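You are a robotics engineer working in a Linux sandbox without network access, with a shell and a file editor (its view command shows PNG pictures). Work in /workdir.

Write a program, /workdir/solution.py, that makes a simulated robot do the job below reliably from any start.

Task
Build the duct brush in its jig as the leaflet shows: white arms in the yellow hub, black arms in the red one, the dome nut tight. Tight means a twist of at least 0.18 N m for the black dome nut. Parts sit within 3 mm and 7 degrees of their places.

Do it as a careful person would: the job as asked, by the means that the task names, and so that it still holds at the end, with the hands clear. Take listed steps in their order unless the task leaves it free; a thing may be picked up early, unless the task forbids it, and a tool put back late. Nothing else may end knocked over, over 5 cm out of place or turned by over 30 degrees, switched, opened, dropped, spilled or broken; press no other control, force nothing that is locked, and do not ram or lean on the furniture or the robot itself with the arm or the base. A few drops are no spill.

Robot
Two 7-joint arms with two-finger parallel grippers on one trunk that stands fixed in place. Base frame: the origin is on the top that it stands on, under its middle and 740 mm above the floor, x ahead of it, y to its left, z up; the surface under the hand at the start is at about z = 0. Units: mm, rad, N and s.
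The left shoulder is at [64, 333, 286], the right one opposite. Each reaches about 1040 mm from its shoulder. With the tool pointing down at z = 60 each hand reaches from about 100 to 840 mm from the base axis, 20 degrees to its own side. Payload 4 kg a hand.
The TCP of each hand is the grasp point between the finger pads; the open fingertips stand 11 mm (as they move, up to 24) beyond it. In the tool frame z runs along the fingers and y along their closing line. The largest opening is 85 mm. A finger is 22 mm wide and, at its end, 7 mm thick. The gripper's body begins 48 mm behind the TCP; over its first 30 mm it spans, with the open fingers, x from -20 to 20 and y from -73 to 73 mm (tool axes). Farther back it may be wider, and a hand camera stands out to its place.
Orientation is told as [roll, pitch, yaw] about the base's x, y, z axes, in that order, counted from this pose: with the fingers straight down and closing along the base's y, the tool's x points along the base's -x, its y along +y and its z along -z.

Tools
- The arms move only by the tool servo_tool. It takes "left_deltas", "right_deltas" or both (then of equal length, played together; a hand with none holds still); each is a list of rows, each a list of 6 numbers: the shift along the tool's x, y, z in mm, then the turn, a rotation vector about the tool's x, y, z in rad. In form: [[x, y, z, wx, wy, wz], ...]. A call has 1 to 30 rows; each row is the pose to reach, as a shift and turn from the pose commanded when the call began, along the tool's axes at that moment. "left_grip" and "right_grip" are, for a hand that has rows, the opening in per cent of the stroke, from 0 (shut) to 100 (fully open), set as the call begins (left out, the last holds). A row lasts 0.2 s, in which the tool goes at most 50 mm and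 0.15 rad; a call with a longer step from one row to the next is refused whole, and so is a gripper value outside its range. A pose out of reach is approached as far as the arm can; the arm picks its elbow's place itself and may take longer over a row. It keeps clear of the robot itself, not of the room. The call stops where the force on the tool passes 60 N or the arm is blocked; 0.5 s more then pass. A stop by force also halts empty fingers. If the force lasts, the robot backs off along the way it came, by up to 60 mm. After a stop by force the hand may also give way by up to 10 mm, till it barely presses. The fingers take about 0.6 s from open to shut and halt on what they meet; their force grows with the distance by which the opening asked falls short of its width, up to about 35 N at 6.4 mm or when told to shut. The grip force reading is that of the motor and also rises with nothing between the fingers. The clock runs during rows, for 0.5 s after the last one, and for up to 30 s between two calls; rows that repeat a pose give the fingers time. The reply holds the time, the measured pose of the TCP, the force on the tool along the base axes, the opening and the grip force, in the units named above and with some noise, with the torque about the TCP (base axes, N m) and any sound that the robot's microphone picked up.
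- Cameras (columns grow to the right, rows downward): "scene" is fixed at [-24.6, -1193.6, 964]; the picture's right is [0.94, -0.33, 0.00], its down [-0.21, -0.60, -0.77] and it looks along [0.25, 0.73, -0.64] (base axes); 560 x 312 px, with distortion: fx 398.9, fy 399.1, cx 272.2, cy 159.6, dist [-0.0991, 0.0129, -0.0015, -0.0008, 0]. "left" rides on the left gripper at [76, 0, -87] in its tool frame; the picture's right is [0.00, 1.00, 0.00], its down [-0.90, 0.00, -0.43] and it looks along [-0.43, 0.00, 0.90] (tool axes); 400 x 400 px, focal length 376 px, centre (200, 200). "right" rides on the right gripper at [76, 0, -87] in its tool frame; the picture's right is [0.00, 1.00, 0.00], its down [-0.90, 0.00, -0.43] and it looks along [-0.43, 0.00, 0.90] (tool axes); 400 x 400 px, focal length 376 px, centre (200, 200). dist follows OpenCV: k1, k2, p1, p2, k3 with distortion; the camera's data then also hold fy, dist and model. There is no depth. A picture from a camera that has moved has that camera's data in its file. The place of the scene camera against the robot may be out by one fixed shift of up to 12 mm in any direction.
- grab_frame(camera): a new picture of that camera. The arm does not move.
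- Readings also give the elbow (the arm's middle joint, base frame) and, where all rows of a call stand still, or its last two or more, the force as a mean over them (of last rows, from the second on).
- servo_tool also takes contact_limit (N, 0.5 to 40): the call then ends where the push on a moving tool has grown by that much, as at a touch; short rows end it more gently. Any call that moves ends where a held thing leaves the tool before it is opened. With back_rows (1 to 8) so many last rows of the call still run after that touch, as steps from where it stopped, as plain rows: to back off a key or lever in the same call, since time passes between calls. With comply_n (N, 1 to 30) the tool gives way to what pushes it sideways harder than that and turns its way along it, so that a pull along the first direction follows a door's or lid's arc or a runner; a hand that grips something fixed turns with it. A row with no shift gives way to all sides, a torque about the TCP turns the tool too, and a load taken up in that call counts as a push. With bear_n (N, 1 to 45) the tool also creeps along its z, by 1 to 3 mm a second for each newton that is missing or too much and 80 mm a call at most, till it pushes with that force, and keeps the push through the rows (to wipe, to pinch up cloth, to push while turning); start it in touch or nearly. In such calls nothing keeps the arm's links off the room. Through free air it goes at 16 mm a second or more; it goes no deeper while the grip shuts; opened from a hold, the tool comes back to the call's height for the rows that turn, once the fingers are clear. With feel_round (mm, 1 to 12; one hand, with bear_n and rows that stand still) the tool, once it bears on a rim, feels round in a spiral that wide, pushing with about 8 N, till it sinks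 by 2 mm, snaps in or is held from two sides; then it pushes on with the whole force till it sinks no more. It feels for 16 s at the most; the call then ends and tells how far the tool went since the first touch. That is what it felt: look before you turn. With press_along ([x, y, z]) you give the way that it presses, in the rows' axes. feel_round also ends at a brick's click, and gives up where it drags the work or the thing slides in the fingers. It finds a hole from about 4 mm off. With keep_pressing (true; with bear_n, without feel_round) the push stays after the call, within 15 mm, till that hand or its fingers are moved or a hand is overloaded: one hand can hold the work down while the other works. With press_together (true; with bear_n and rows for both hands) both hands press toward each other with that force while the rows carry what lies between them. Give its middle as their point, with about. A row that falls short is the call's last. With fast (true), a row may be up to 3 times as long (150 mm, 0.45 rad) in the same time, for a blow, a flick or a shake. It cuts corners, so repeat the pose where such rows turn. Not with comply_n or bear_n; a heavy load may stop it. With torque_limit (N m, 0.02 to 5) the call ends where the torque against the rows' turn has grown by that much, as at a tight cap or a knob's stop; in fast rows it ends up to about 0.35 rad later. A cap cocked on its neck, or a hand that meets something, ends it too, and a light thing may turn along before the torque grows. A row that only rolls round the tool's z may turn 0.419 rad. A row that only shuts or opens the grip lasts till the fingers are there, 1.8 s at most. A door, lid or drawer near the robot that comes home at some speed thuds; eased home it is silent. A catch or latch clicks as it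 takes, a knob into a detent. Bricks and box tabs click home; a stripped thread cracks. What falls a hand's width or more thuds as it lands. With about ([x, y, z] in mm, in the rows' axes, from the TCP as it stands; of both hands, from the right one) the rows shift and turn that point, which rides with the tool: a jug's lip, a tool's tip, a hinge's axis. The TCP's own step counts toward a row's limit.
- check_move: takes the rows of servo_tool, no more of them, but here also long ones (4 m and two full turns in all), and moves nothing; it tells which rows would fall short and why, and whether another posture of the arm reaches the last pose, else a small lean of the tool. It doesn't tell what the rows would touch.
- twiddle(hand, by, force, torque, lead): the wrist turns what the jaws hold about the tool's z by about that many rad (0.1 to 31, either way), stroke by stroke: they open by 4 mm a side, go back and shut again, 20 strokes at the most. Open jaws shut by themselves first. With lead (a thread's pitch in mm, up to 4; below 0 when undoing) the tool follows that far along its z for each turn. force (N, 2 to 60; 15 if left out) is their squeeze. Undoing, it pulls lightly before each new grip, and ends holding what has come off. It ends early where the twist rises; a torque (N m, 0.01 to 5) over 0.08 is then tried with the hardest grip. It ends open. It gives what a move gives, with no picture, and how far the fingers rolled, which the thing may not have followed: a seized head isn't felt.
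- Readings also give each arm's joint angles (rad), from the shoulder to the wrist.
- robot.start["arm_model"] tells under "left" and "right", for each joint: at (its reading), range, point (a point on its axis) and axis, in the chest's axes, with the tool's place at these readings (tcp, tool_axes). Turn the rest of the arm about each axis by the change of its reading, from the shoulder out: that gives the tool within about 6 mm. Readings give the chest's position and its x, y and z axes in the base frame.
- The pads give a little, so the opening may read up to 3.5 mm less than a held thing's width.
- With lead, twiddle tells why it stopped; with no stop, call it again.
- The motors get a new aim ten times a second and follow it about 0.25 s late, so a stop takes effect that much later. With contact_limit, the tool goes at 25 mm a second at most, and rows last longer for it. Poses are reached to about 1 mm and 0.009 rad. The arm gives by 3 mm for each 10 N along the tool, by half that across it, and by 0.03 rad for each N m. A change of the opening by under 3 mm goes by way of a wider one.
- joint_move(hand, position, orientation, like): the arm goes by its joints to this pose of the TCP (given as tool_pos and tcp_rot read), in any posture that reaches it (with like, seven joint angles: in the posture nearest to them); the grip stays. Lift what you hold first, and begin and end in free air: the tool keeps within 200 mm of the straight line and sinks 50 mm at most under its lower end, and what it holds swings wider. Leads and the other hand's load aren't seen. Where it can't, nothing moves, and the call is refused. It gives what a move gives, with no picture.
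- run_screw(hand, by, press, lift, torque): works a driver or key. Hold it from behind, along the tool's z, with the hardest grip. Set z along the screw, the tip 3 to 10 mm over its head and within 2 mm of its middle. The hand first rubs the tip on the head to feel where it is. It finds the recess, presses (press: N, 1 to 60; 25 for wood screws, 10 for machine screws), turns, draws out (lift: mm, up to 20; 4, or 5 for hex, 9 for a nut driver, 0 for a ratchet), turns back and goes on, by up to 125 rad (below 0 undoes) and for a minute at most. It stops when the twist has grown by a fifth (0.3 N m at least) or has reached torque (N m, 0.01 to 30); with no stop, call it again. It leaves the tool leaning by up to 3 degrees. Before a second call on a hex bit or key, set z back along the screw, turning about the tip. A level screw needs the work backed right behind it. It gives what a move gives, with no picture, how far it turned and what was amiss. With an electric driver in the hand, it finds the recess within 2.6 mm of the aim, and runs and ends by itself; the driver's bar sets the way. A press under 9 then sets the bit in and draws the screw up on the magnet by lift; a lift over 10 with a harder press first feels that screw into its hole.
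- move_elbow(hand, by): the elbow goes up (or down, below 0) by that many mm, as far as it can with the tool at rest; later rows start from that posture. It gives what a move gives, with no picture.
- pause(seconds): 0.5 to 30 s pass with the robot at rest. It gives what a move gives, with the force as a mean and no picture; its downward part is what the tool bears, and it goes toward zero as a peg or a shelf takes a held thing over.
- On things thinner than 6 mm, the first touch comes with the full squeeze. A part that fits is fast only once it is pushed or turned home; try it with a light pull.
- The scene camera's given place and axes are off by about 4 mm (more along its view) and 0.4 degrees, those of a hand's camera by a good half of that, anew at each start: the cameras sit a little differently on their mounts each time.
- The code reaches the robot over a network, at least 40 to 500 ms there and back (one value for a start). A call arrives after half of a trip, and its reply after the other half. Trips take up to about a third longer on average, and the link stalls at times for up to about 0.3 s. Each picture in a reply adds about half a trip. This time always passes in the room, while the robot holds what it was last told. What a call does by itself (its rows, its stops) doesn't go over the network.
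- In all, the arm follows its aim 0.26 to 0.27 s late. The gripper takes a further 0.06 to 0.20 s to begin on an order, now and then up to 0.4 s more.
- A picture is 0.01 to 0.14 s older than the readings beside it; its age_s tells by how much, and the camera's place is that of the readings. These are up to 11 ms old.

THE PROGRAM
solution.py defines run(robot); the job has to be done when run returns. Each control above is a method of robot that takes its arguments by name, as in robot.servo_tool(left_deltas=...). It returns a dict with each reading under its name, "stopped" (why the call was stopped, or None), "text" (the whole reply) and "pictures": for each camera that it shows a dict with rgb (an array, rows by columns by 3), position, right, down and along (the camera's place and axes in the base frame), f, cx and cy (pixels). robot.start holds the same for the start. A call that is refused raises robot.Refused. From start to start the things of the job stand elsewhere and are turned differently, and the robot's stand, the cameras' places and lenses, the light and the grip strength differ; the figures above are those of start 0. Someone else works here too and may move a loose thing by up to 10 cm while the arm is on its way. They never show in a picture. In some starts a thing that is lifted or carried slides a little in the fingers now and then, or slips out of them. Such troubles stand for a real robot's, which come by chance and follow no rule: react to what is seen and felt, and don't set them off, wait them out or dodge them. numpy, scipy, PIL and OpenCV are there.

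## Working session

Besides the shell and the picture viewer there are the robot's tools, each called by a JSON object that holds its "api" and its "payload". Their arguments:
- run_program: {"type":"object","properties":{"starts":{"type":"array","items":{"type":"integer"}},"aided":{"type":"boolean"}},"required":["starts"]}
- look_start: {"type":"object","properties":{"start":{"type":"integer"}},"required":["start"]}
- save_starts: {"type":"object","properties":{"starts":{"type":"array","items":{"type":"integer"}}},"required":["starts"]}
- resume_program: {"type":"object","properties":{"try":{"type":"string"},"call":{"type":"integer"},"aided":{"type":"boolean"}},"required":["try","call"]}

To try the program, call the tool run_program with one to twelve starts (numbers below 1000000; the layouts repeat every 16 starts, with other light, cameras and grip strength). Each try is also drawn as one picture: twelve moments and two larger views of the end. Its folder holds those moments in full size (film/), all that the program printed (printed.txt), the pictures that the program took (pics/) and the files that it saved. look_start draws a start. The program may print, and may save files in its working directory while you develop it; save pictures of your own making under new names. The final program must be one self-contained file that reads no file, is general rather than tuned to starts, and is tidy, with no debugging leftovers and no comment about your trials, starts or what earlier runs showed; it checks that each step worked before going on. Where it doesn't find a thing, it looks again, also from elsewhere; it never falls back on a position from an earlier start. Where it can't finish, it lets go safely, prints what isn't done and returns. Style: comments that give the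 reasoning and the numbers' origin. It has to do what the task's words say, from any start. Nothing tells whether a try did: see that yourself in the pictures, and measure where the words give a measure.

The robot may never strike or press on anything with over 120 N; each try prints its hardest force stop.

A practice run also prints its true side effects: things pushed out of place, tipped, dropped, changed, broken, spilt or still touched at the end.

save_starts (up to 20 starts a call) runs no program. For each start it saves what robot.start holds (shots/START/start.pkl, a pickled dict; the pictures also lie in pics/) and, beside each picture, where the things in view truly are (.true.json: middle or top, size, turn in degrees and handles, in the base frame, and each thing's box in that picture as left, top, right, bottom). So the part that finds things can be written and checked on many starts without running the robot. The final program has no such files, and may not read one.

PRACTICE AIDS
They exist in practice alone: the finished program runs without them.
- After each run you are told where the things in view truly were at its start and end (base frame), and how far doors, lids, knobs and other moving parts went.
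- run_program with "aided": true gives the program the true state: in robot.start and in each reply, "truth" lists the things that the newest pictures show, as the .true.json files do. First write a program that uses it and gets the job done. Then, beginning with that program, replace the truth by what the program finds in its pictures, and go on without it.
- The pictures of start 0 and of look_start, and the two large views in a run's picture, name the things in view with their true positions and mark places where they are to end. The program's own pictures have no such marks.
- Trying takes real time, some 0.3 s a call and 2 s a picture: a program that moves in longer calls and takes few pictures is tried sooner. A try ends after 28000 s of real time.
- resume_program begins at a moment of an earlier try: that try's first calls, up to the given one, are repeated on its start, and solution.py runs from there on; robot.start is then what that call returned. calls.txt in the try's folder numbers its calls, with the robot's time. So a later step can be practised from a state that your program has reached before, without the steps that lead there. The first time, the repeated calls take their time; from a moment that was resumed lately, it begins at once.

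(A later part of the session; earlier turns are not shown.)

```bash
cd /workdir; ls; cat build.sh; cat src/p1.py
```

```text
__pycache__
build.sh
core.py
data
dv.py
lib0.py
meas.py
mont.py
ortho.py
pics
runs
shots
solution.py
src
start0
v
xp.py
cd /workdir; cat src/p[0-9].py > core.py
"""Builds the duct brush in its jig.

Units are mm, rad and N; a pose is a 4 x 4 matrix in the robot's base frame.
"""
import cv2
import numpy as np
from scipy import ndimage
from scipy.optimize import least_squares
from scipy.spatial.transform import Rotation

PI = np.pi
UP = np.array([0., 0., 1.])


class Trouble(Exception):
    """A step did not work; the text says what was seen or felt."""


# ---------------------------------------------------------------- poses

def shift(x=0., y=0., z=0.):
    T = np.eye(4)
    T[:3, 3] = x, y, z
    return T


def turn(x=0., y=0., z=0.):
    """The pose that only turns, by this rotation vector."""
    T = np.eye(4)
    T[:3, :3] = cv2.Rodrigues(np.array([x, y, z], float))[0]
    return T


def inv(T):
    U = np.eye(4)
    U[:3, :3] = T[:3, :3].T
    U[:3, 3] = -T[:3, 3] @ T[:3, :3]
    return U


def apply(T, points):
    return np.asarray(points) @ T[:3, :3].T + T[:3, 3]


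def rotvec(T):
    return Rotation.from_matrix(T[:3, :3]).as_rotvec()


def norm(v):
    return np.linalg.norm(v, axis=-1)


def wrap(angle, period=2 * PI):
    return (angle + period / 2) % period - period / 2


def gap(A, B):
    """The distance and the angle between two poses."""
    return norm(A[:3, 3] - B[:3, 3]), norm(rotvec(inv(A) @ B))


def between(A, B, s):
    D = inv(A) @ B
    return A @ shift(*D[:3, 3] * s) @ turn(*rotvec(D) * s)


def heading(T):
    return np.arctan2(T[1, 0], T[0, 0])


def lean(T):
    """The angle between a pose's z and the upright."""
    return np.arccos(np.clip(T[2, 2], -1, 1))


# Fingers straight down; the tool's x, and with it the camera, points along -x.
DOWN = np.diag([-1., 1., -1., 1.])


# ---------------------------------------------------------------- arms

class Hand:
    """One arm with its gripper and camera.

    Its moves are planned for the posture with the elbow straight up (third joint
    at zero), in which the joint angles follow from the pose in closed form.
    """

    def __init__(self, link, name):
        self.link, self.name = link, name
        self.side = 1 if name == 'left' else -1
        start = link.robot.start
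        model = start['arm_model'][name]
        points = np.array(model['point'])
        self.shoulder = points[1] @ np.array(start['chest axes']) + start['chest position']
        self.upper = norm(points[3] - points[1])
        self.fore = norm(points[5] - points[3])
        self.reach = norm(np.array(model['tcp']) - points[5])
        self.range = np.array(model['range'])
        self.aim = self.pose      # rows count from the pose last commanded, not from the one read

    def read(self, what):
        return self.link.last[f'{self.name}_{what}']

    @property
    def pose(self):
        T = shift(*self.read('tool_pos'))
        T[:3, :3] = Rotation.from_euler('xyz', self.read('tcp_rot')).as_matrix()
        return T @ DOWN

    @property
    def width(self):
        return self.read('gripper_width')

    def joints(self, T):
        """The joint angles for a pose, or None where the wrist is out of reach."""
        d = T[:3, 3] - self.reach * T[:3, 2] - self.shoulder
        a, b, c = self.upper, self.fore, norm(d)
        if not a - b < c < a + b:
            return None
        azimuth = np.arctan2(d[1], d[0])
        bend = PI - np.arccos((a * a + b * b - c * c) / (2 * a * b))
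        lift = np.arctan2(norm(d[:2]), d[2]) - np.arccos((a * a + c * c - b * b) / (2 * a * c))
        M = (turn(z=azimuth) @ turn(y=lift + bend))[:3, :3].T @ T[:3, :3] * [-1, -1, 1]
        return np.array([-self.side * azimuth, lift, 0, bend,
                         self.side * np.arctan2(M[1, 2], M[0, 2]), np.arccos(np.clip(M[2, 2], -1, 1)),
                         self.side * np.arctan2(M[2, 1], -M[2, 0])])

    def chain(self, q):
        """The elbow, the wrist and the tool's pose at these joint angles."""
        elbow = shift(*self.shoulder) @ turn(z=-self.side * q[0]) @ turn(y=q[1]) @ shift(z=self.upper)
        wrist = elbow @ turn(y=q[3]) @ shift(z=self.fore)
        tool = wrist @ turn(z=self.side * q[4]) @ turn(y=q[5]) @ turn(z=self.side * q[6] + PI)
        return elbow[:3, 3], wrist[:3, 3], tool @ shift(z=self.reach)

    def slack(self, T):
        """How far (rad) a pose keeps from the joints' stops and from a stretched arm or wrist."""
        q = self.joints(T)
        if q is None:
            return -1.
        room = np.minimum(q - self.range[:, 0], self.range[:, 1] - q)
        room[[0, 4, 6]] -= 0.2      # these three take up the elbow's sideways wander
        return min(room.min(), q[3] - 0.3, q[5] - 0.25)

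    def path(self, A, B):
        """Poses from A to B along which every joint turns evenly, so that none meets its stop."""
        a, b = self.joints(A), self.joints(B)
        n = int(np.abs(b - a).max() / 0.12) + 1
        return [self.chain(a + (b - a) * (i + 1) / n)[2] for i in range(n)]

    def servo(self, poses, grip=None, **options):
        """One servo call with a row for each pose; grip is the opening in mm. Returns why it stopped."""
        steps = [inv(self.aim) @ T for T in poses]
        options[f'{self.name}_deltas'] = [[float(v) for v in (*D[:3, 3], *rotvec(D))] for D in steps]
        if grip is not None:
            options[f'{self.name}_grip'] = float(np.clip(grip / 0.85, 0, 100))
        stopped = self.link.call('servo_tool', **options)['stopped']
        if stopped or 'bear_n' in options or 'comply_n' in options:
            self.aim = self.pose
        else:
            self.aim = poses[-1]
        return stopped

    def move(self, *poses, grip=None, step=45., **options):
        """Goes through the poses in straight lines, step mm a row; returns why it stopped, or None."""
        todo = list(poses)
        while todo:
            at, rows = self.aim, []
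            # A call ends before its turn nears half a circle, where rotation vectors jump.
            while todo and len(rows) < 30 and gap(self.aim, at)[1] < 2.6:
                far, angle = gap(at, todo[0])
                n = int(max(far / step, angle / 0.135)) + 1
                at = between(at, todo[0], 1 / n)
                rows.append(at)
                if n == 1:
                    todo.pop(0)
            stopped = self.servo(rows, grip, **options)
            if stopped:
                return stopped
        return None

    def grip(self, opening):
        self.servo([self.aim], opening)


class Link:
    """The robot with its latest readings."""

    def __init__(self, robot):
        self.robot, self.last = robot, robot.start

    def call(self, tool, **arguments):
        self.last = getattr(self.robot, tool)(**arguments)
        return self.last
```

```bash
cd /workdir; cat src/p2.py
```

```text
# ---------------------------------------------------------------- shapes
# All sizes were measured from close pictures. Every shape is a list of convex pieces, each
# given by its corners. A part's frame lies in the middle of its foot, with z up as it is built in.

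def ring(radius, *heights, n=48):
    a = np.arange(n) * 2 * PI / n
    return np.vstack([np.c_[radius * np.cos(a), radius * np.sin(a), np.full(n, z)] for z in heights])


def hexagon(*heights, across=12.):
    """The arbor's section, with one flat facing x."""
    return apply(turn(z=PI / 6), ring(across / np.sqrt(3), *heights, n=6))


def box(xs, ys, zs):
    return np.array([[x, y, z] for x in xs for y in ys for z in zs], float)


def fingertip(opening):
    """How far the fingertips stand beyond the TCP (felt on the table)."""
    return np.interp(opening, [0, 12, 30, 42, 60, 85], [24, 24.5, 23.7, 22.1, 18.5, 11])


def finger_pieces(opening):
    """Pad, finger, knuckle and linkage of both sides, in the tool's frame."""
    y, tip, part = opening / 2, fingertip(opening), opening / 85
    linkage = [[x, *yz] for x in (-14, 14) for yz in ((y + 15, tip - 42), (20, -85), (y + 31, tip - 46),
                                                      (62 + 8 * part, -60 - 24 * part))]
    pieces = [box((-11, 11), (y, y + 7), (tip - 37.5, tip)), box((-8, 8), (y + 7, y + 16), (tip - 42, tip - 11)),
              box((-19.5, 19.5), (y + 2, y + 19), (-55, tip - 37)), np.array(linkage)]
    return [piece * [1, side, 1] for piece in pieces for side in (1, -1)]


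# Palm, wrist and hand camera.
BODY_PIECES = [box((-20, 20), (-38, 38), (-78, -48)), box((-40, 40), (-40, 40), (-310, -78)),
               box((40, 100), (-48, 48), (-125, -78))]
CAMERA = np.array([76., 0., -87.])
GAZE = np.array([-0.432, 0., 0.902])

ARMS, HUBS = ('white', 'black'), ('yellow', 'red')
NAMES = dict(jig='jig', arbor='arbor', yellow='yellow hub', red='red hub', white='white arm',
             black='black arm', disc='cover disc', nut='dome nut')
POCKET_RADIUS, POCKET_FLOOR = 36., 4.
# The red hub's pockets lie between the flats of its bore, the yellow hub's face them.
POCKETS = {kind: [turn(z=first + k * PI / 3) @ shift(POCKET_RADIUS, 0, POCKET_FLOOR) for k in range(6)]
           for kind, first in (('yellow', 0.), ('red', PI / 6))}
BLOCK = box((-8, 8), (-6, 6), (0, 24))
WIRE = shift(z=18) @ turn(y=PI / 2)     # its z runs along an arm's wire
BRISTLES = apply(WIRE, ring(11.5, 21, 86, n=16))
DOME = np.vstack([ring(15.7, 0, 15, n=24)] +
                 [ring(15.7 * np.cos(a), 18 + 16.5 * np.sin(a), n=24) for a in np.linspace(0, 1.2, 6)])
SOLIDS = dict(
    jig=[ring(65, 0, 15), np.vstack([ring(24, 15), ring(20, 42)])],
    arbor=[hexagon(0, 22), ring(16, 22, 27, n=24), hexagon(27, 83), ring(4, 83, 115, n=12)],
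    disc=[ring(48.7, 0, 4.2), ring(13, 4, 17, n=24)], nut=[DOME],
    **{kind: [ring(48.7, 0, 15.8), ring(13, 16, 28, n=24)] for kind in HUBS},
    **{kind: [BLOCK, BRISTLES, apply(WIRE, ring(1.5, 8, 21, n=4))] for kind in ARMS})


class Part:
    def __init__(self, kind, pose):
        self.kind, self.pose = kind, pose

    @property
    def middle(self):
        low, high = (f(np.vstack(SOLIDS[self.kind]), 0) for f in (np.min, np.max))
        return apply(self.pose, (low + high) / 2)

    @property
    def upright(self):
        return lean(self.pose) < 0.45

    def solids(self):
        return [apply(self.pose, piece) for piece in SOLIDS[self.kind]]


# ---------------------------------------------------------------- pictures

def ramp(x, zero, one):
    return np.clip((x - zero) / (one - zero), 0, 1)


def blur(image, sigma):
    return cv2.GaussianBlur(image, (0, 0), sigma)


def chroma(rgb):
    """log(R / G) and log(B / G), which shade and exposure leave alone."""
    logs = np.log(blur(rgb.astype(np.float32), 0.9) + 4)
    return logs[..., 0] - logs[..., 1], logs[..., 2] - logs[..., 1]


def colour_cast(pictures):
    """A camera's colour cast, from the table's green, which lies at (-0.14, -0.11) without one."""
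    both = np.concatenate([np.stack(chroma(p['rgb']), -1)[:250].reshape(-1, 2) for p in pictures])
    # The grey fingers in the lower corners say roughly where grey lies; the table is far larger.
    grey = np.median(np.concatenate([np.stack(chroma(p['rgb']), -1)[310:380, [8, 16, 384, 392]].reshape(-1, 2)
                                     for p in pictures]), 0)
    green = grey + [-0.14, -0.11]
    for radius in (0.09, 0.06, 0.05, 0.05):
        green = np.median(both[norm(both - green) < radius], 0)
    return green - [-0.14, -0.11]


class View:
    """A hand camera's picture, with maps (0 to 1) of what each pixel shows."""

    def __init__(self, picture, tool, opening, cast, mount):
        self.told = shift(*picture['position'])
        self.told[:3, :3] = Rotation.from_matrix(np.c_[picture['right'], picture['down'], picture['along']]).as_matrix()
        self.tool, self.opening = tool, opening
        self.f, self.centre = picture['f'], np.array([picture['cx'], picture['cy']]) - 0.5
        rgb = picture['rgb'].astype(np.float32)
        self.shape = rgb.shape[:2]
        self.place(mount)

        u, v = (c - np.float32(k) for c, k in zip(chroma(rgb), cast))
        # The table (-0.14, -0.11), the boards (0.16, -0.29) and their blends lie on one line;
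        # greyness is the distance from it, 1 at the colourless parts.
        greyness = (0.51 * u + 0.86 * v) / 0.166 + 1
        yellow, red = ramp(v, -0.5, -0.8), ramp(u + 0.5 * v, 0.25, 0.65)
        blue = ramp(v - 0.6 * u, 0.12, 0.3)
        grey = ramp(greyness, 0.2, 0.8) * (1 - red) * (1 - blue)
        ground = ramp(greyness, 0.65, 0.35) * (1 - yellow)
        # Table and boards are about as bright in green, so that channel scales the brightness.
        level = np.median(rgb[..., 1][self.free & (ground >= min(0.5, ground[self.free].max()))])
        self.rgb = blur(rgb / level, 0.5)
        light = self.rgb[..., 1]
        wood = ground * ramp(u - 0.6 * v, 0.05, 0.2)
        self.maps = dict(yellow=yellow, red=red, blue=blue, grey=grey, ground=ground, light=light,
                         wood=wood, green=(ground - wood) * ramp(light, 0.45, 0.65), dark=ramp(light, 0.9, 0.1),
                         white=grey * ramp(light, 0.55, 0.95), black=ramp(light, 1.0, 0.6) * (0.15 + 0.85 * grey))
        for kind in ARMS:       # bristles stand in rows 3 mm apart
            self.maps[kind + ' fuzz'] = blur(self.maps[kind], 2.2)

    def place(self, mount):
        """Sets the camera's error on its mount (None while unknown) and masks the fingers."""
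        self.pose = self.told if mount is None else self.told @ mount
        hidden = np.zeros(self.shape, np.uint8)
        for piece in finger_pieces(self.opening):
            cv2.fillConvexPoly(hidden, cv2.convexHull(np.int32(self.project(apply(self.tool, piece)))), 1)
        # A mount that is 5 mm off moves the fingers by 20 pixels.
        self.free = cv2.dilate(hidden, np.ones((41, 41) if mount is None else (5, 5), np.uint8)) == 0

    def project(self, points, pose=None):
        local = apply(inv(self.pose if pose is None else pose), points)
        return local[..., :2] / np.maximum(local[..., 2:], 5) * self.f + self.centre

    def sample(self, image, pixels):
        pixels = np.float32(pixels)
        return cv2.remap(image, pixels[..., 0], pixels[..., 1], cv2.INTER_LINEAR, borderMode=cv2.BORDER_REPLICATE)

    def shows(self, pixels, border=4):
        size = np.array(self.shape[::-1])
        cells = np.clip(np.round(pixels).astype(int), 0, size - 1)
        return ((pixels > border) & (pixels < size - 1 - border)).all(-1) & self.free[cells[..., 1], cells[..., 0]]


class Grid:
    """A map of the table; columns run along x and rows along y."""

    def __init__(self, low, high, cell):
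        self.low, self.cell = np.array(low, float), cell
        self.size = tuple(int(n) for n in (np.array(high) - self.low) / cell + 1)
        self.xy = np.stack(np.meshgrid(*[self.low[i] + cell * np.arange(self.size[i]) for i in (0, 1)]), -1)

    def blank(self):
        return np.zeros(self.size[::-1], np.float32)

    def cells(self, points):
        return (np.asarray(points)[..., :2] - self.low) / self.cell

    def at(self, image, points):
        cells = np.clip(np.round(self.cells(points)).astype(int), 0, np.array(self.size) - 1)
        return image[cells[..., 1], cells[..., 0]]

    def footprint(self, piece, grow=0.):
        mask = np.zeros(self.size[::-1], np.uint8)
        hull = cv2.convexHull(np.int32(self.cells(piece) * 8))
        cv2.fillConvexPoly(mask, hull, 1, shift=3)
        if grow:
            cv2.polylines(mask, [hull], True, 1, max(1, round(2 * grow / self.cell)), shift=3)
        return mask > 0

    def lay(self, view, image, z):
        """The image as it would lie on the level z; zero where the view does not show that level."""
        world = np.array([[self.cell, 0, self.low[0]], [0, self.cell, self.low[1]], [0, 0, z], [0, 0, 1]])
        lens = np.array([[view.f, 0, view.centre[0]], [0, view.f, view.centre[1]], [0, 0, 1]])
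        return cv2.warpPerspective(np.float32(image * view.free), lens @ (inv(view.pose) @ world)[:3], self.size,
                                   flags=cv2.INTER_LINEAR | cv2.WARP_INVERSE_MAP)

    def mosaic(self, views, names, z):
        """The mean of the views' maps on the level z; steep sight counts most, as it has least parallax."""
        sums, total = {name: self.blank() for name in names}, self.blank()
        for view in views:
            slant = norm(self.xy - view.pose[:2, 3]) / (view.pose[2, 3] - z)
            weight = np.float32(1 / (1 + (slant / 0.4) ** 4))
            total += weight * self.lay(view, 1., z)
            for name in names:
                sums[name] += weight * self.lay(view, view.maps[name], z)
        return {name: image / (total + 1e-4) for name, image in sums.items()}, total > 0.01


# ---------------------------------------------------------------- finding parts

def patch(xs, ys):
    """Points that fill a rectangle and its mirror image across the x axis."""
    points = box(np.arange(xs[0], xs[1] + 0.1), np.arange(ys[0], ys[1] + 0.1), [0])
    return np.vstack([points, points * [1, -1, 1]])


def annulus(inner, outer):
    points = patch((-outer, outer), (0, outer))
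    return points[(norm(points) >= inner) & (norm(points) <= outer)]


# How each part looks from above: its pose on the table, the number of headings to try, and marks.
# A mark is a map, where it is high, where it is low, and how much the latter counts; the marks multiply.
LYING_ARBOR = shift(z=19.3) @ turn(y=PI / 2 + 0.136)      # it rests on its flange and on its tip
LOOKS = dict(
    jig=[(shift(), 1, [('blue', annulus(10, 58), annulus(71, 77), 1.)])],
    disc=[(shift(), 1, [('grey', annulus(16, 43), annulus(54, 60), 1.)])],
    nut=[(shift(), 1, [('black', annulus(0, 12), annulus(22, 27), 1.)])],
    arbor=[(shift(), 1, [('white', annulus(9, 14), annulus(20, 25), 1.)]),
           (LYING_ARBOR, 90, [('white', patch((2, 112), (0, 2)), patch((34, 112), (11, 15)), 1.),
                              ('white', patch((22, 27), (0, 9)), patch((36, 46), (11, 15)), 0.5)])],
    **{kind: [(shift(), 1, [(kind, annulus(0, 44), annulus(54, 60), 1.)])] for kind in HUBS},
    **{kind: [(shift(), 72, [(kind, patch((24, 82), (3, 9)),
                              np.vstack([patch((24, 82), (16, 19)), patch((91, 97), (0, 10))]), 1.),
                             ('white', patch((-5, 5), (0, 4)),
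                              np.vstack([patch((11, 16), (5, 10)), patch((-16, -12), (0, 5))]), 1.)])]
       for kind in ARMS})
MOSAIC_MAPS = ('blue', 'grey', 'white', 'black', 'yellow', 'red', 'wood', 'green', 'ground')
MOSAIC_LEVEL = 22.      # about the height of what shows of most parts


def match(grid, maps, marks, headings):
    """For each cell the best score of a part's marks, and the heading that gives it."""
    best, best_heading = grid.blank(), grid.blank()
    for angle in np.arange(headings) * 2 * PI / headings:
        score = 1.
        for name, high, low, weight in marks:
            cells = np.round(apply(turn(z=angle), np.vstack([high, low]))[:, :2] / grid.cell).astype(int)
            corner = np.minimum(cells.min(0), 0)
            kernel = np.zeros((np.maximum(cells.max(0), 0) - corner + 1)[::-1], np.float32)
            np.add.at(kernel, tuple((cells - corner).T[::-1]),
                      np.r_[np.full(len(high), 1 / len(high)), np.full(len(low), -weight / len(low))])
            answer = cv2.filter2D(maps[name], -1, kernel, anchor=tuple(int(c) for c in -corner),
                                  borderType=cv2.BORDER_CONSTANT)
            score = score * np.clip(answer, 0, 1) ** (1 / len(marks))
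        best_heading[score > best] = angle
        best = np.maximum(best, score)
    return best, best_heading


def find(grid, maps, wanted, favour):
    """The likeliest parts, up to so many of each kind, to about 4 mm; favour weighs the cells."""
    answers = [(kind, rest, *match(grid, maps, marks, headings))
               for kind, count in wanted.items() if count for rest, headings, marks in LOOKS[kind]]
    on_board = blur(maps['wood'], 12 / grid.cell) > 0.5 * blur(maps['ground'], 12 / grid.cell)
    parts = []
    while answers:
        kind, rest, score, headings = max(answers, key=lambda a: (a[2] * favour).max())
        cell = np.unravel_index((score * favour).argmax(), score.shape)
        if score[cell] * (favour[cell] > 0) < 0.45:     # true parts score 0.65 or more
            break
        part = Part(kind, shift(*grid.xy[cell], 9. * on_board[cell]) @ turn(z=headings[cell]) @ rest)
        part.score = score[cell]
        parts.append(part)
        if sum(p.kind == kind for p in parts) == wanted[kind]:
            answers = [a for a in answers if a[0] != kind]
        # No other part can lie on this one.
        covered = np.any([grid.footprint(piece, 5) for piece in part.solids()], 0)
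        for other, other_rest, other_score, other_headings in answers:
            other_score[covered] = 0
            if other_rest is LYING_ARBOR or other in ARMS:
                for reach in (30, 55, 80):
                    other_score[grid.at(covered, grid.xy + reach * np.stack(
                        [np.cos(other_headings), np.sin(other_headings)], -1))] = 0
    return parts
```

```bash
cd /workdir; cat src/p3.py
```

```text
# ---------------------------------------------------------------- measuring parts
# A part is measured by laying the outlines of its pieces on the edges in the pictures. An outline is
# (corners, map, sharp, covers): the map is higher inside than outside (None: any edge will do), a sharp
# outline is finished on the plain colour edge, and covers are pieces that can hide it.

def hub_outlines(kind):
    return [(SOLIDS[kind][0], kind, True, []), (ring(48.7, 15.7), None, True, [])] + [
        (apply(pocket, box((-8.2, 8.2), (-6.2, 6.2), [11.7])), 'dark', True, [SOLIDS[kind][1]])
        for pocket in POCKETS[kind]]


def arm_outlines(kind, up):
    """The bristles, and the block's face that looks up; its edges are bevelled by 0.8 mm."""
    face = (box((-7.7, 7.7), (-5.6, 5.6), [23.3]) if abs(up[1]) < 0.7 else
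            box((-7.8, 7.8), [5.4 * np.sign(up[1])], (0.4, 23.6)))
    return [(face, 'white', True, [BRISTLES]), (BRISTLES, kind + ' fuzz', False, [BLOCK])]


def outlines(part):
    kind, solids = part.kind, SOLIDS[part.kind]
    if kind == 'jig':
        return [(solids[0], 'blue', False, []), (ring(65, 15, n=64), None, True, []),
                (ring(20, 42), None, True, []), (hexagon(42, across=12.1), 'dark', True, [])]
    if kind in HUBS:
        return hub_outlines(kind)
    if kind in ARMS:
        return arm_outlines(kind, part.pose[2, :3])
    if kind == 'disc':
        return [(solids[0], 'grey', True, []), (ring(12.8, 16.8), None, True, []), (ring(7.5, 16.5), None, True, [])]
    if kind == 'nut':
        return [(DOME, 'black', True, [])]
    stub, flange, shaft, neck = solids
    if part.upright:        # the upright shaft mirrors the table; only flange and thread stand out
        return [(ring(15.8, 26.6), 'white', True, [shaft, neck]), (ring(3.9, 102, 114.5, n=12), 'white', True, [])]
    return [(stub, 'white', False, [flange]), (flange, 'white', False, [stub, shaft]),
            (shaft, 'white', False, [flange, neck]), (neck, 'white', True, [shaft])]


def hull(view, points):
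    """The corners on a piece's outline in a picture, their pixels, and the outward normals of its sides."""
    pixels = view.project(points)
    order = cv2.convexHull(np.float32(pixels), returnPoints=False)[:, 0]
    sides = np.roll(pixels[order], -1, 0) - pixels[order]
    return order, pixels[order], sides[:, ::-1] * [1, -1] / (norm(sides)[:, None] + 1e-9)


def trace(view, pose, outline, covers=()):
    """Points every few pixels along what shows of an outline: in the part's frame, as pixels, and their normals."""
    corners = outline[0]
    order, pixels, normals = hull(view, apply(pose, corners))
    lengths = norm(np.roll(pixels, -1, 0) - pixels)
    ends = np.cumsum(lengths)
    marks = np.arange(1.5, ends[-1], max(3., ends[-1] / 90))
    side = np.searchsorted(ends, marks)
    back = ((ends[side] - marks) / lengths[side])[:, None]
    points = corners[order[side]] * back + corners[np.roll(order, -1)[side]] * (1 - back)
    pixels, normals = view.project(apply(pose, points)), normals[side]
    keep = view.shows(pixels) & view.shows(pixels + 2 * normals)
    for cover in [apply(pose, piece) for piece in outline[3]] + list(covers):
        _, rim, outward = hull(view, cover)
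        keep &= ((pixels[:, None] - rim) * outward).sum(-1).max(1) > 2
    return points[keep], pixels[keep], normals[keep]


def edge_profile(view, name, pixels, normals, offsets):
    """How strong an edge (about 0 to 1) lies at each offset along each normal."""
    along = normals[:, None, ::-1] * [1, -1]
    spots = pixels[:, None] + offsets[:, None] * normals[:, None]
    image = view.rgb if name is None else view.maps[name]
    span = 2.5 if name and 'fuzz' in name else 0.8 if name is None else 1.3
    inner, outer = (sum(view.sample(image, spots + s * span * normals[:, None] + k * along) for k in (-1, 0, 1)) / 3
                    for s in (-1, 1))
    return norm(inner - outer) * 2.5 if name is None else (inner - outer) * 1.6


def match_edges(view, pose, lines, radius, covers):
    """Outline points with the edge found near each: points, edge pixels, normals, weights, outline numbers."""
    found = []
    for number, outline in enumerate(lines):
        _, name, sharp, _ = outline
        if name is None and radius > 4:
            continue
        points, pixels, normals = trace(view, pose, outline, covers)
        if not len(points):
            continue
        offsets = np.arange(-radius - 1, radius + 1.01, 0.5 if radius > 3 else 0.25)
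        strength = edge_profile(view, None if sharp and radius <= 2 else name, pixels, normals, offsets)
        middle = strength[:, 1:-1]
        peaks = (middle >= strength[:, :-2]) & (middle >= strength[:, 2:])
        pull = np.minimum(middle, 1 + middle / 20) * peaks * np.exp(-0.7 * (offsets[1:-1] / radius) ** 2)
        best = pull.argmax(1)
        rows = np.arange(len(best))
        weights = ramp(middle[rows, best] * peaks[rows, best], 0.08, 0.4) * (0.5 if 'fuzz' in str(name) else 1.)
        found.append((points, pixels + offsets[best + 1, None] * normals, normals, weights, np.full(len(best), number)))
    return [np.concatenate(column) for column in zip(*found)]


# How far a pose may stray from its guess: x, y, z in mm, then turns about them, in the part's frame.
LOOSE = np.array([20, 20, 20, 0.3, 0.3, 0.3])
LEVEL = np.array([20, 20, 20, 1e-4, 1e-4, 0.3])


def fit(part, views, play=LOOSE, radii=(10, 6, 3, 2, 1.5), covers=(), lines=None, mount=None):
    """The part moved onto its edges in the views; its support is the share of outline that found them.

    Given a mount (a list with one pose), the camera's error on its mount is fitted as well.
    """
    lines = lines or outlines(part)
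    pivot = shift(*np.vstack([line[0] for line in lines]).mean(0))
    spread = np.r_[play, [3, 3, 3, 0.01, 0.01, 0.01] if mount else []]      # the mount's, as the task gives it
    x = np.zeros(len(spread))

    def unpack(x):
        step = x * spread
        pose = part.pose @ pivot @ shift(*step[:3]) @ turn(*step[3:6]) @ inv(pivot)
        return pose, shift(*step[6:9]) @ turn(*step[9:]) if mount else None

    def errors(x):
        pose, error = unpack(x)
        return np.concatenate([((view.project(apply(pose, m[0]), view.told @ error if mount else None) - m[1])
                                * m[2]).sum(1) for view, m in matches])

    result = Part(part.kind, part.pose)
    result.support = 0.
    for radius in radii:
        matches = [(view, m) for view in views if (m := match_edges(view, result.pose, lines, radius, covers))]
        if not matches:
            return result
        weights = np.concatenate([m[3] for _, m in matches])
        for _ in range(4):      # Gauss-Newton; edges far from their outline count less and less
            off = errors(x)
            slopes = np.stack([(errors(x + 1e-3 * unit) - off) / 1e-3 for unit in np.eye(len(x))], 1)
            w = 0.3 * weights / (1 + (off / (0.4 * radius)) ** 2)       # neighbouring points err alike
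            x = x - np.linalg.solve(slopes.T @ (w[:, None] * slopes) + np.eye(len(x)), slopes.T @ (w * off) + x)
        result.pose, error = unpack(x)
        if mount:
            mount[0] = error
            for view in views:
                view.place(error)
    numbers = np.concatenate([m[4] for _, m in matches])
    soft = np.array(['fuzz' in str(line[1]) for line in lines])[numbers]
    good = np.minimum(weights * (1 + soft), 1) * (np.abs(errors(x)) < np.where(soft, 2.5, 1.))
    result.support = np.mean([good[numbers == n].mean() for n in np.unique(numbers)])
    return result


def best_spin(part, views, lines, covers=()):
    """The part turned about its axis so that these outlines, which repeat every 60 degrees, lie on edges."""
    angles = np.radians(np.arange(-30, 30, 2.))
    scores = np.zeros(len(angles))
    for i, angle in enumerate(angles):
        for view in views:
            for outline in lines:
                _, pixels, normals = trace(view, part.pose @ turn(z=angle), outline, covers)
                if len(pixels):
                    scores[i] += edge_profile(view, outline[1], pixels, normals, np.zeros(1)).clip(0, 1).sum()
    return Part(part.kind, part.pose @ turn(z=angles[ndimage.gaussian_filter1d(scores, 1, mode='wrap').argmax()]))


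def arbor_spin(part, views):
    """The upright arbor turned so that the six edges of its shaft and taper lie on the faint lines between its faces."""
    angles = np.radians(np.arange(0, 360, 2.))
    heights = np.arange(29., 87., 1.)
    radii = np.interp(heights, [82.5, 88], [6.85, 4.3])
    scores = np.zeros(len(angles))
    for view in views:
        eye = apply(inv(part.pose), view.pose[:3, 3])
        facing = np.cos(angles - np.arctan2(eye[1], eye[0]))
        pixels = view.project(apply(part.pose, np.stack(np.broadcast_arrays(
            np.cos(angles)[:, None] * radii, np.sin(angles)[:, None] * radii, heights), -1)))
        along = pixels[:, -8] - pixels[:, 0]
        across = (along[:, ::-1] * [1, -1] / norm(along)[:, None])[:, None] * 0.8
        step = view.sample(view.rgb, pixels + across) - view.sample(view.rgb, pixels - across)
        strength = np.sqrt(norm(ndimage.uniform_filter1d(step, 7, axis=1))).mean(1)
        # Only edges well inside the silhouette tell the turn; the silhouette itself hardly changes.
        weight = ramp(facing, 0.45, 0.65)
        scores += weight * (strength - np.average(strength, weights=weight))
    scores = ndimage.gaussian_filter1d(scores.reshape(6, -1).sum(0), 1, mode='wrap')
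    return Part('arbor', part.pose @ turn(z=angles[scores.argmax()] - PI / 6))


def measure(guess, views):
    """A part's pose from close views, in whichever of its ways of lying fits best."""
    kind = guess.kind
    if kind == 'jig' or kind in HUBS:
        lines, play = outlines(guess), LEVEL if kind == 'jig' else LOOSE
        keyed = 3 if kind == 'jig' else 2
        part = fit(guess, views, play * [1, 1, 1, 1, 1, 1e-3], (16, 8, 4, 3), lines=lines[:keyed])
        return fit(best_spin(part, views, lines[keyed:]), views, play, (5, 3, 2, 1.5))
    if kind == 'disc':
        return fit(guess, views, LOOSE * [1, 1, 1, 1, 1, 1e-3], (16, 8, 4, 3, 2, 1.5))
    if kind == 'arbor' and guess.upright:
        part = fit(guess, views, LEVEL * [1, 1, 1, 1, 1, 1e-3])
        part.pose = arbor_spin(part, views).pose
        return part
    if kind == 'arbor':
        return fit(guess, views, [20, 20, 20, 0.1, 0.04, 1e-4])
    if kind == 'nut':
        centre = guess.pose @ shift(z=17)
        ways = [shift(), turn(x=PI)] + [turn(z=k * PI / 3) @ turn(y=PI / 2) for k in range(6)]
        fits = [fit(Part(kind, centre @ way @ shift(z=-17)), views, LOOSE * [1, 1, 1, 1, 1, 1e-3]) for way in ways]
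        return max(fits, key=lambda part: part.support)
    # An arm stands on its block, or lies on either side, the bristles lifting its tip by 14 degrees.
    ways = [shift()] + [turn(y=-0.24) @ shift(z=7.5) @ turn(x=side * PI / 2) @ shift(z=-18) for side in (1, -1)]
    fits = [fit(Part(kind, guess.pose @ way), views, [20, 20, 20, 0.06, 0.3, 0.3]) for way in ways]
    return max(fits, key=lambda part: part.support)


# ---------------------------------------------------------------- the bench

def square(grid, size):
    return np.ones((int(size / grid.cell) | 1,) * 2, np.uint8)


def solid_blocks(grid, mask, size):
    """What is left of a mask where squares of this size fit in, once its holes are filled."""
    return cv2.morphologyEx(np.uint8(ndimage.binary_fill_holes(mask)), cv2.MORPH_OPEN, square(grid, size)) > 0


def table_edges(grid, green):
    """The table's front, right and left edge, as far as it has been seen."""
    xs, ys = (grid.low[i] + grid.cell * np.flatnonzero((green > 0.5).sum(i) * grid.cell > 60) for i in (0, 1))
    if not len(xs) or not len(ys):
        raise Trouble('the pictures show no table')
    return xs[-1], ys[0], ys[-1]


class Bench:
    """The walls and the height of all that stands on the table, other than the parts."""

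    def __init__(self, views, shoulders):
        self.grid = grid = Grid((-60, -900), (860, 900), 2.)
        x, y = grid.xy[..., 0], grid.xy[..., 1]
        maps, seen = grid.mosaic(views, ('green', 'wood', 'white', 'ground'), 5.)
        front, right, left = table_edges(grid, maps['green'])
        self.table = (x < front) & (y > right) & (y < left)

        def walled(beyond):     # walls are white; an edge that was not seen counts as one
            strip = seen & (beyond > 15) & (beyond < 60)
            return strip.sum() < 200 or maps['white'][strip].mean() > 0.5
        self.walls = (front, right if walled(right - y) else -2000., left if walled(y - left) else 2000.)

        self.height = grid.blank()
        boards = cv2.morphologyEx(np.uint8((maps['wood'] > 0.5) & self.table), cv2.MORPH_OPEN, square(grid, 14))
        for contour in cv2.findContours(boards, cv2.RETR_EXTERNAL, cv2.CHAIN_APPROX_SIMPLE)[0]:
            if cv2.contourArea(contour) * grid.cell ** 2 > 150 ** 2:
                self.add_board(cv2.boxPoints(cv2.minAreaRect(contour)) * grid.cell + grid.low, (left + right) / 2)

        # The basket shows sharply on the level of its rim, 105 mm; the white leaflet is 300 mm high.
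        back = self.table & (x > 300)
        rim, _ = grid.mosaic(views, ('ground',), 105.)
        white = blur(maps['white'], 20) > 0.55 * blur(np.float32(seen & (maps['ground'] < 0.7)), 20)
        self.height[solid_blocks(grid, (rim['ground'] < 0.7) & back, 140)] = 135
        self.height[(solid_blocks(grid, (maps['ground'] < 0.7) & back, 140) | (self.height > 100)) & white] = 330
        # The arms' own bases and the mast between them.
        for spot, radius in [(s[:2], 50) for s in shoulders] + [((0, 0), 60)]:
            self.height[norm(grid.xy - spot) < radius] = 340
        self.open = ndimage.binary_erosion(self.table & (self.height < 100), iterations=4)

    def add_board(self, corners, middle):
        """A board is 9 mm thick, with a rail along its inner edge; the left one also bears the arbor's holder."""
        side = np.sign(corners[:, 1].mean() - middle)
        inner = corners[np.argsort(side * corners[:, 1])[:2]]
        near, far = inner[np.argsort(inner[:, 0])]
        frame = shift(*far) @ turn(z=np.arctan2(*(far - near)[::-1]))
        pieces = [(np.c_[corners, np.zeros(4)], 9.5),
                  (apply(frame, box((-270, -8), (side * 17, side * 41), [0])), 16.5)]
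        if side > 0:
            pieces.append((apply(frame @ shift(-56, 198), ring(18, 0)), 30))
        for piece, top in pieces:
            self.height[self.grid.footprint(piece)] = top

    def search(self, views, wanted, known):
        """Finds the wanted parts (kind: count) in views from above, leaving aside the known ones."""
        grid = Grid((70, self.grid.xy[self.table][:, 1].min()), (self.walls[0], self.grid.xy[self.table][:, 1].max()), 2.)
        maps, _ = grid.mosaic(views, MOSAIC_MAPS, MOSAIC_LEVEL)
        free = self.grid.at(self.open, grid.xy)
        for part in known:
            for piece in part.solids():
                free &= ~grid.footprint(piece, 6)
        for image in maps.values():
            image *= free
        return find(grid, maps, wanted, free)
```

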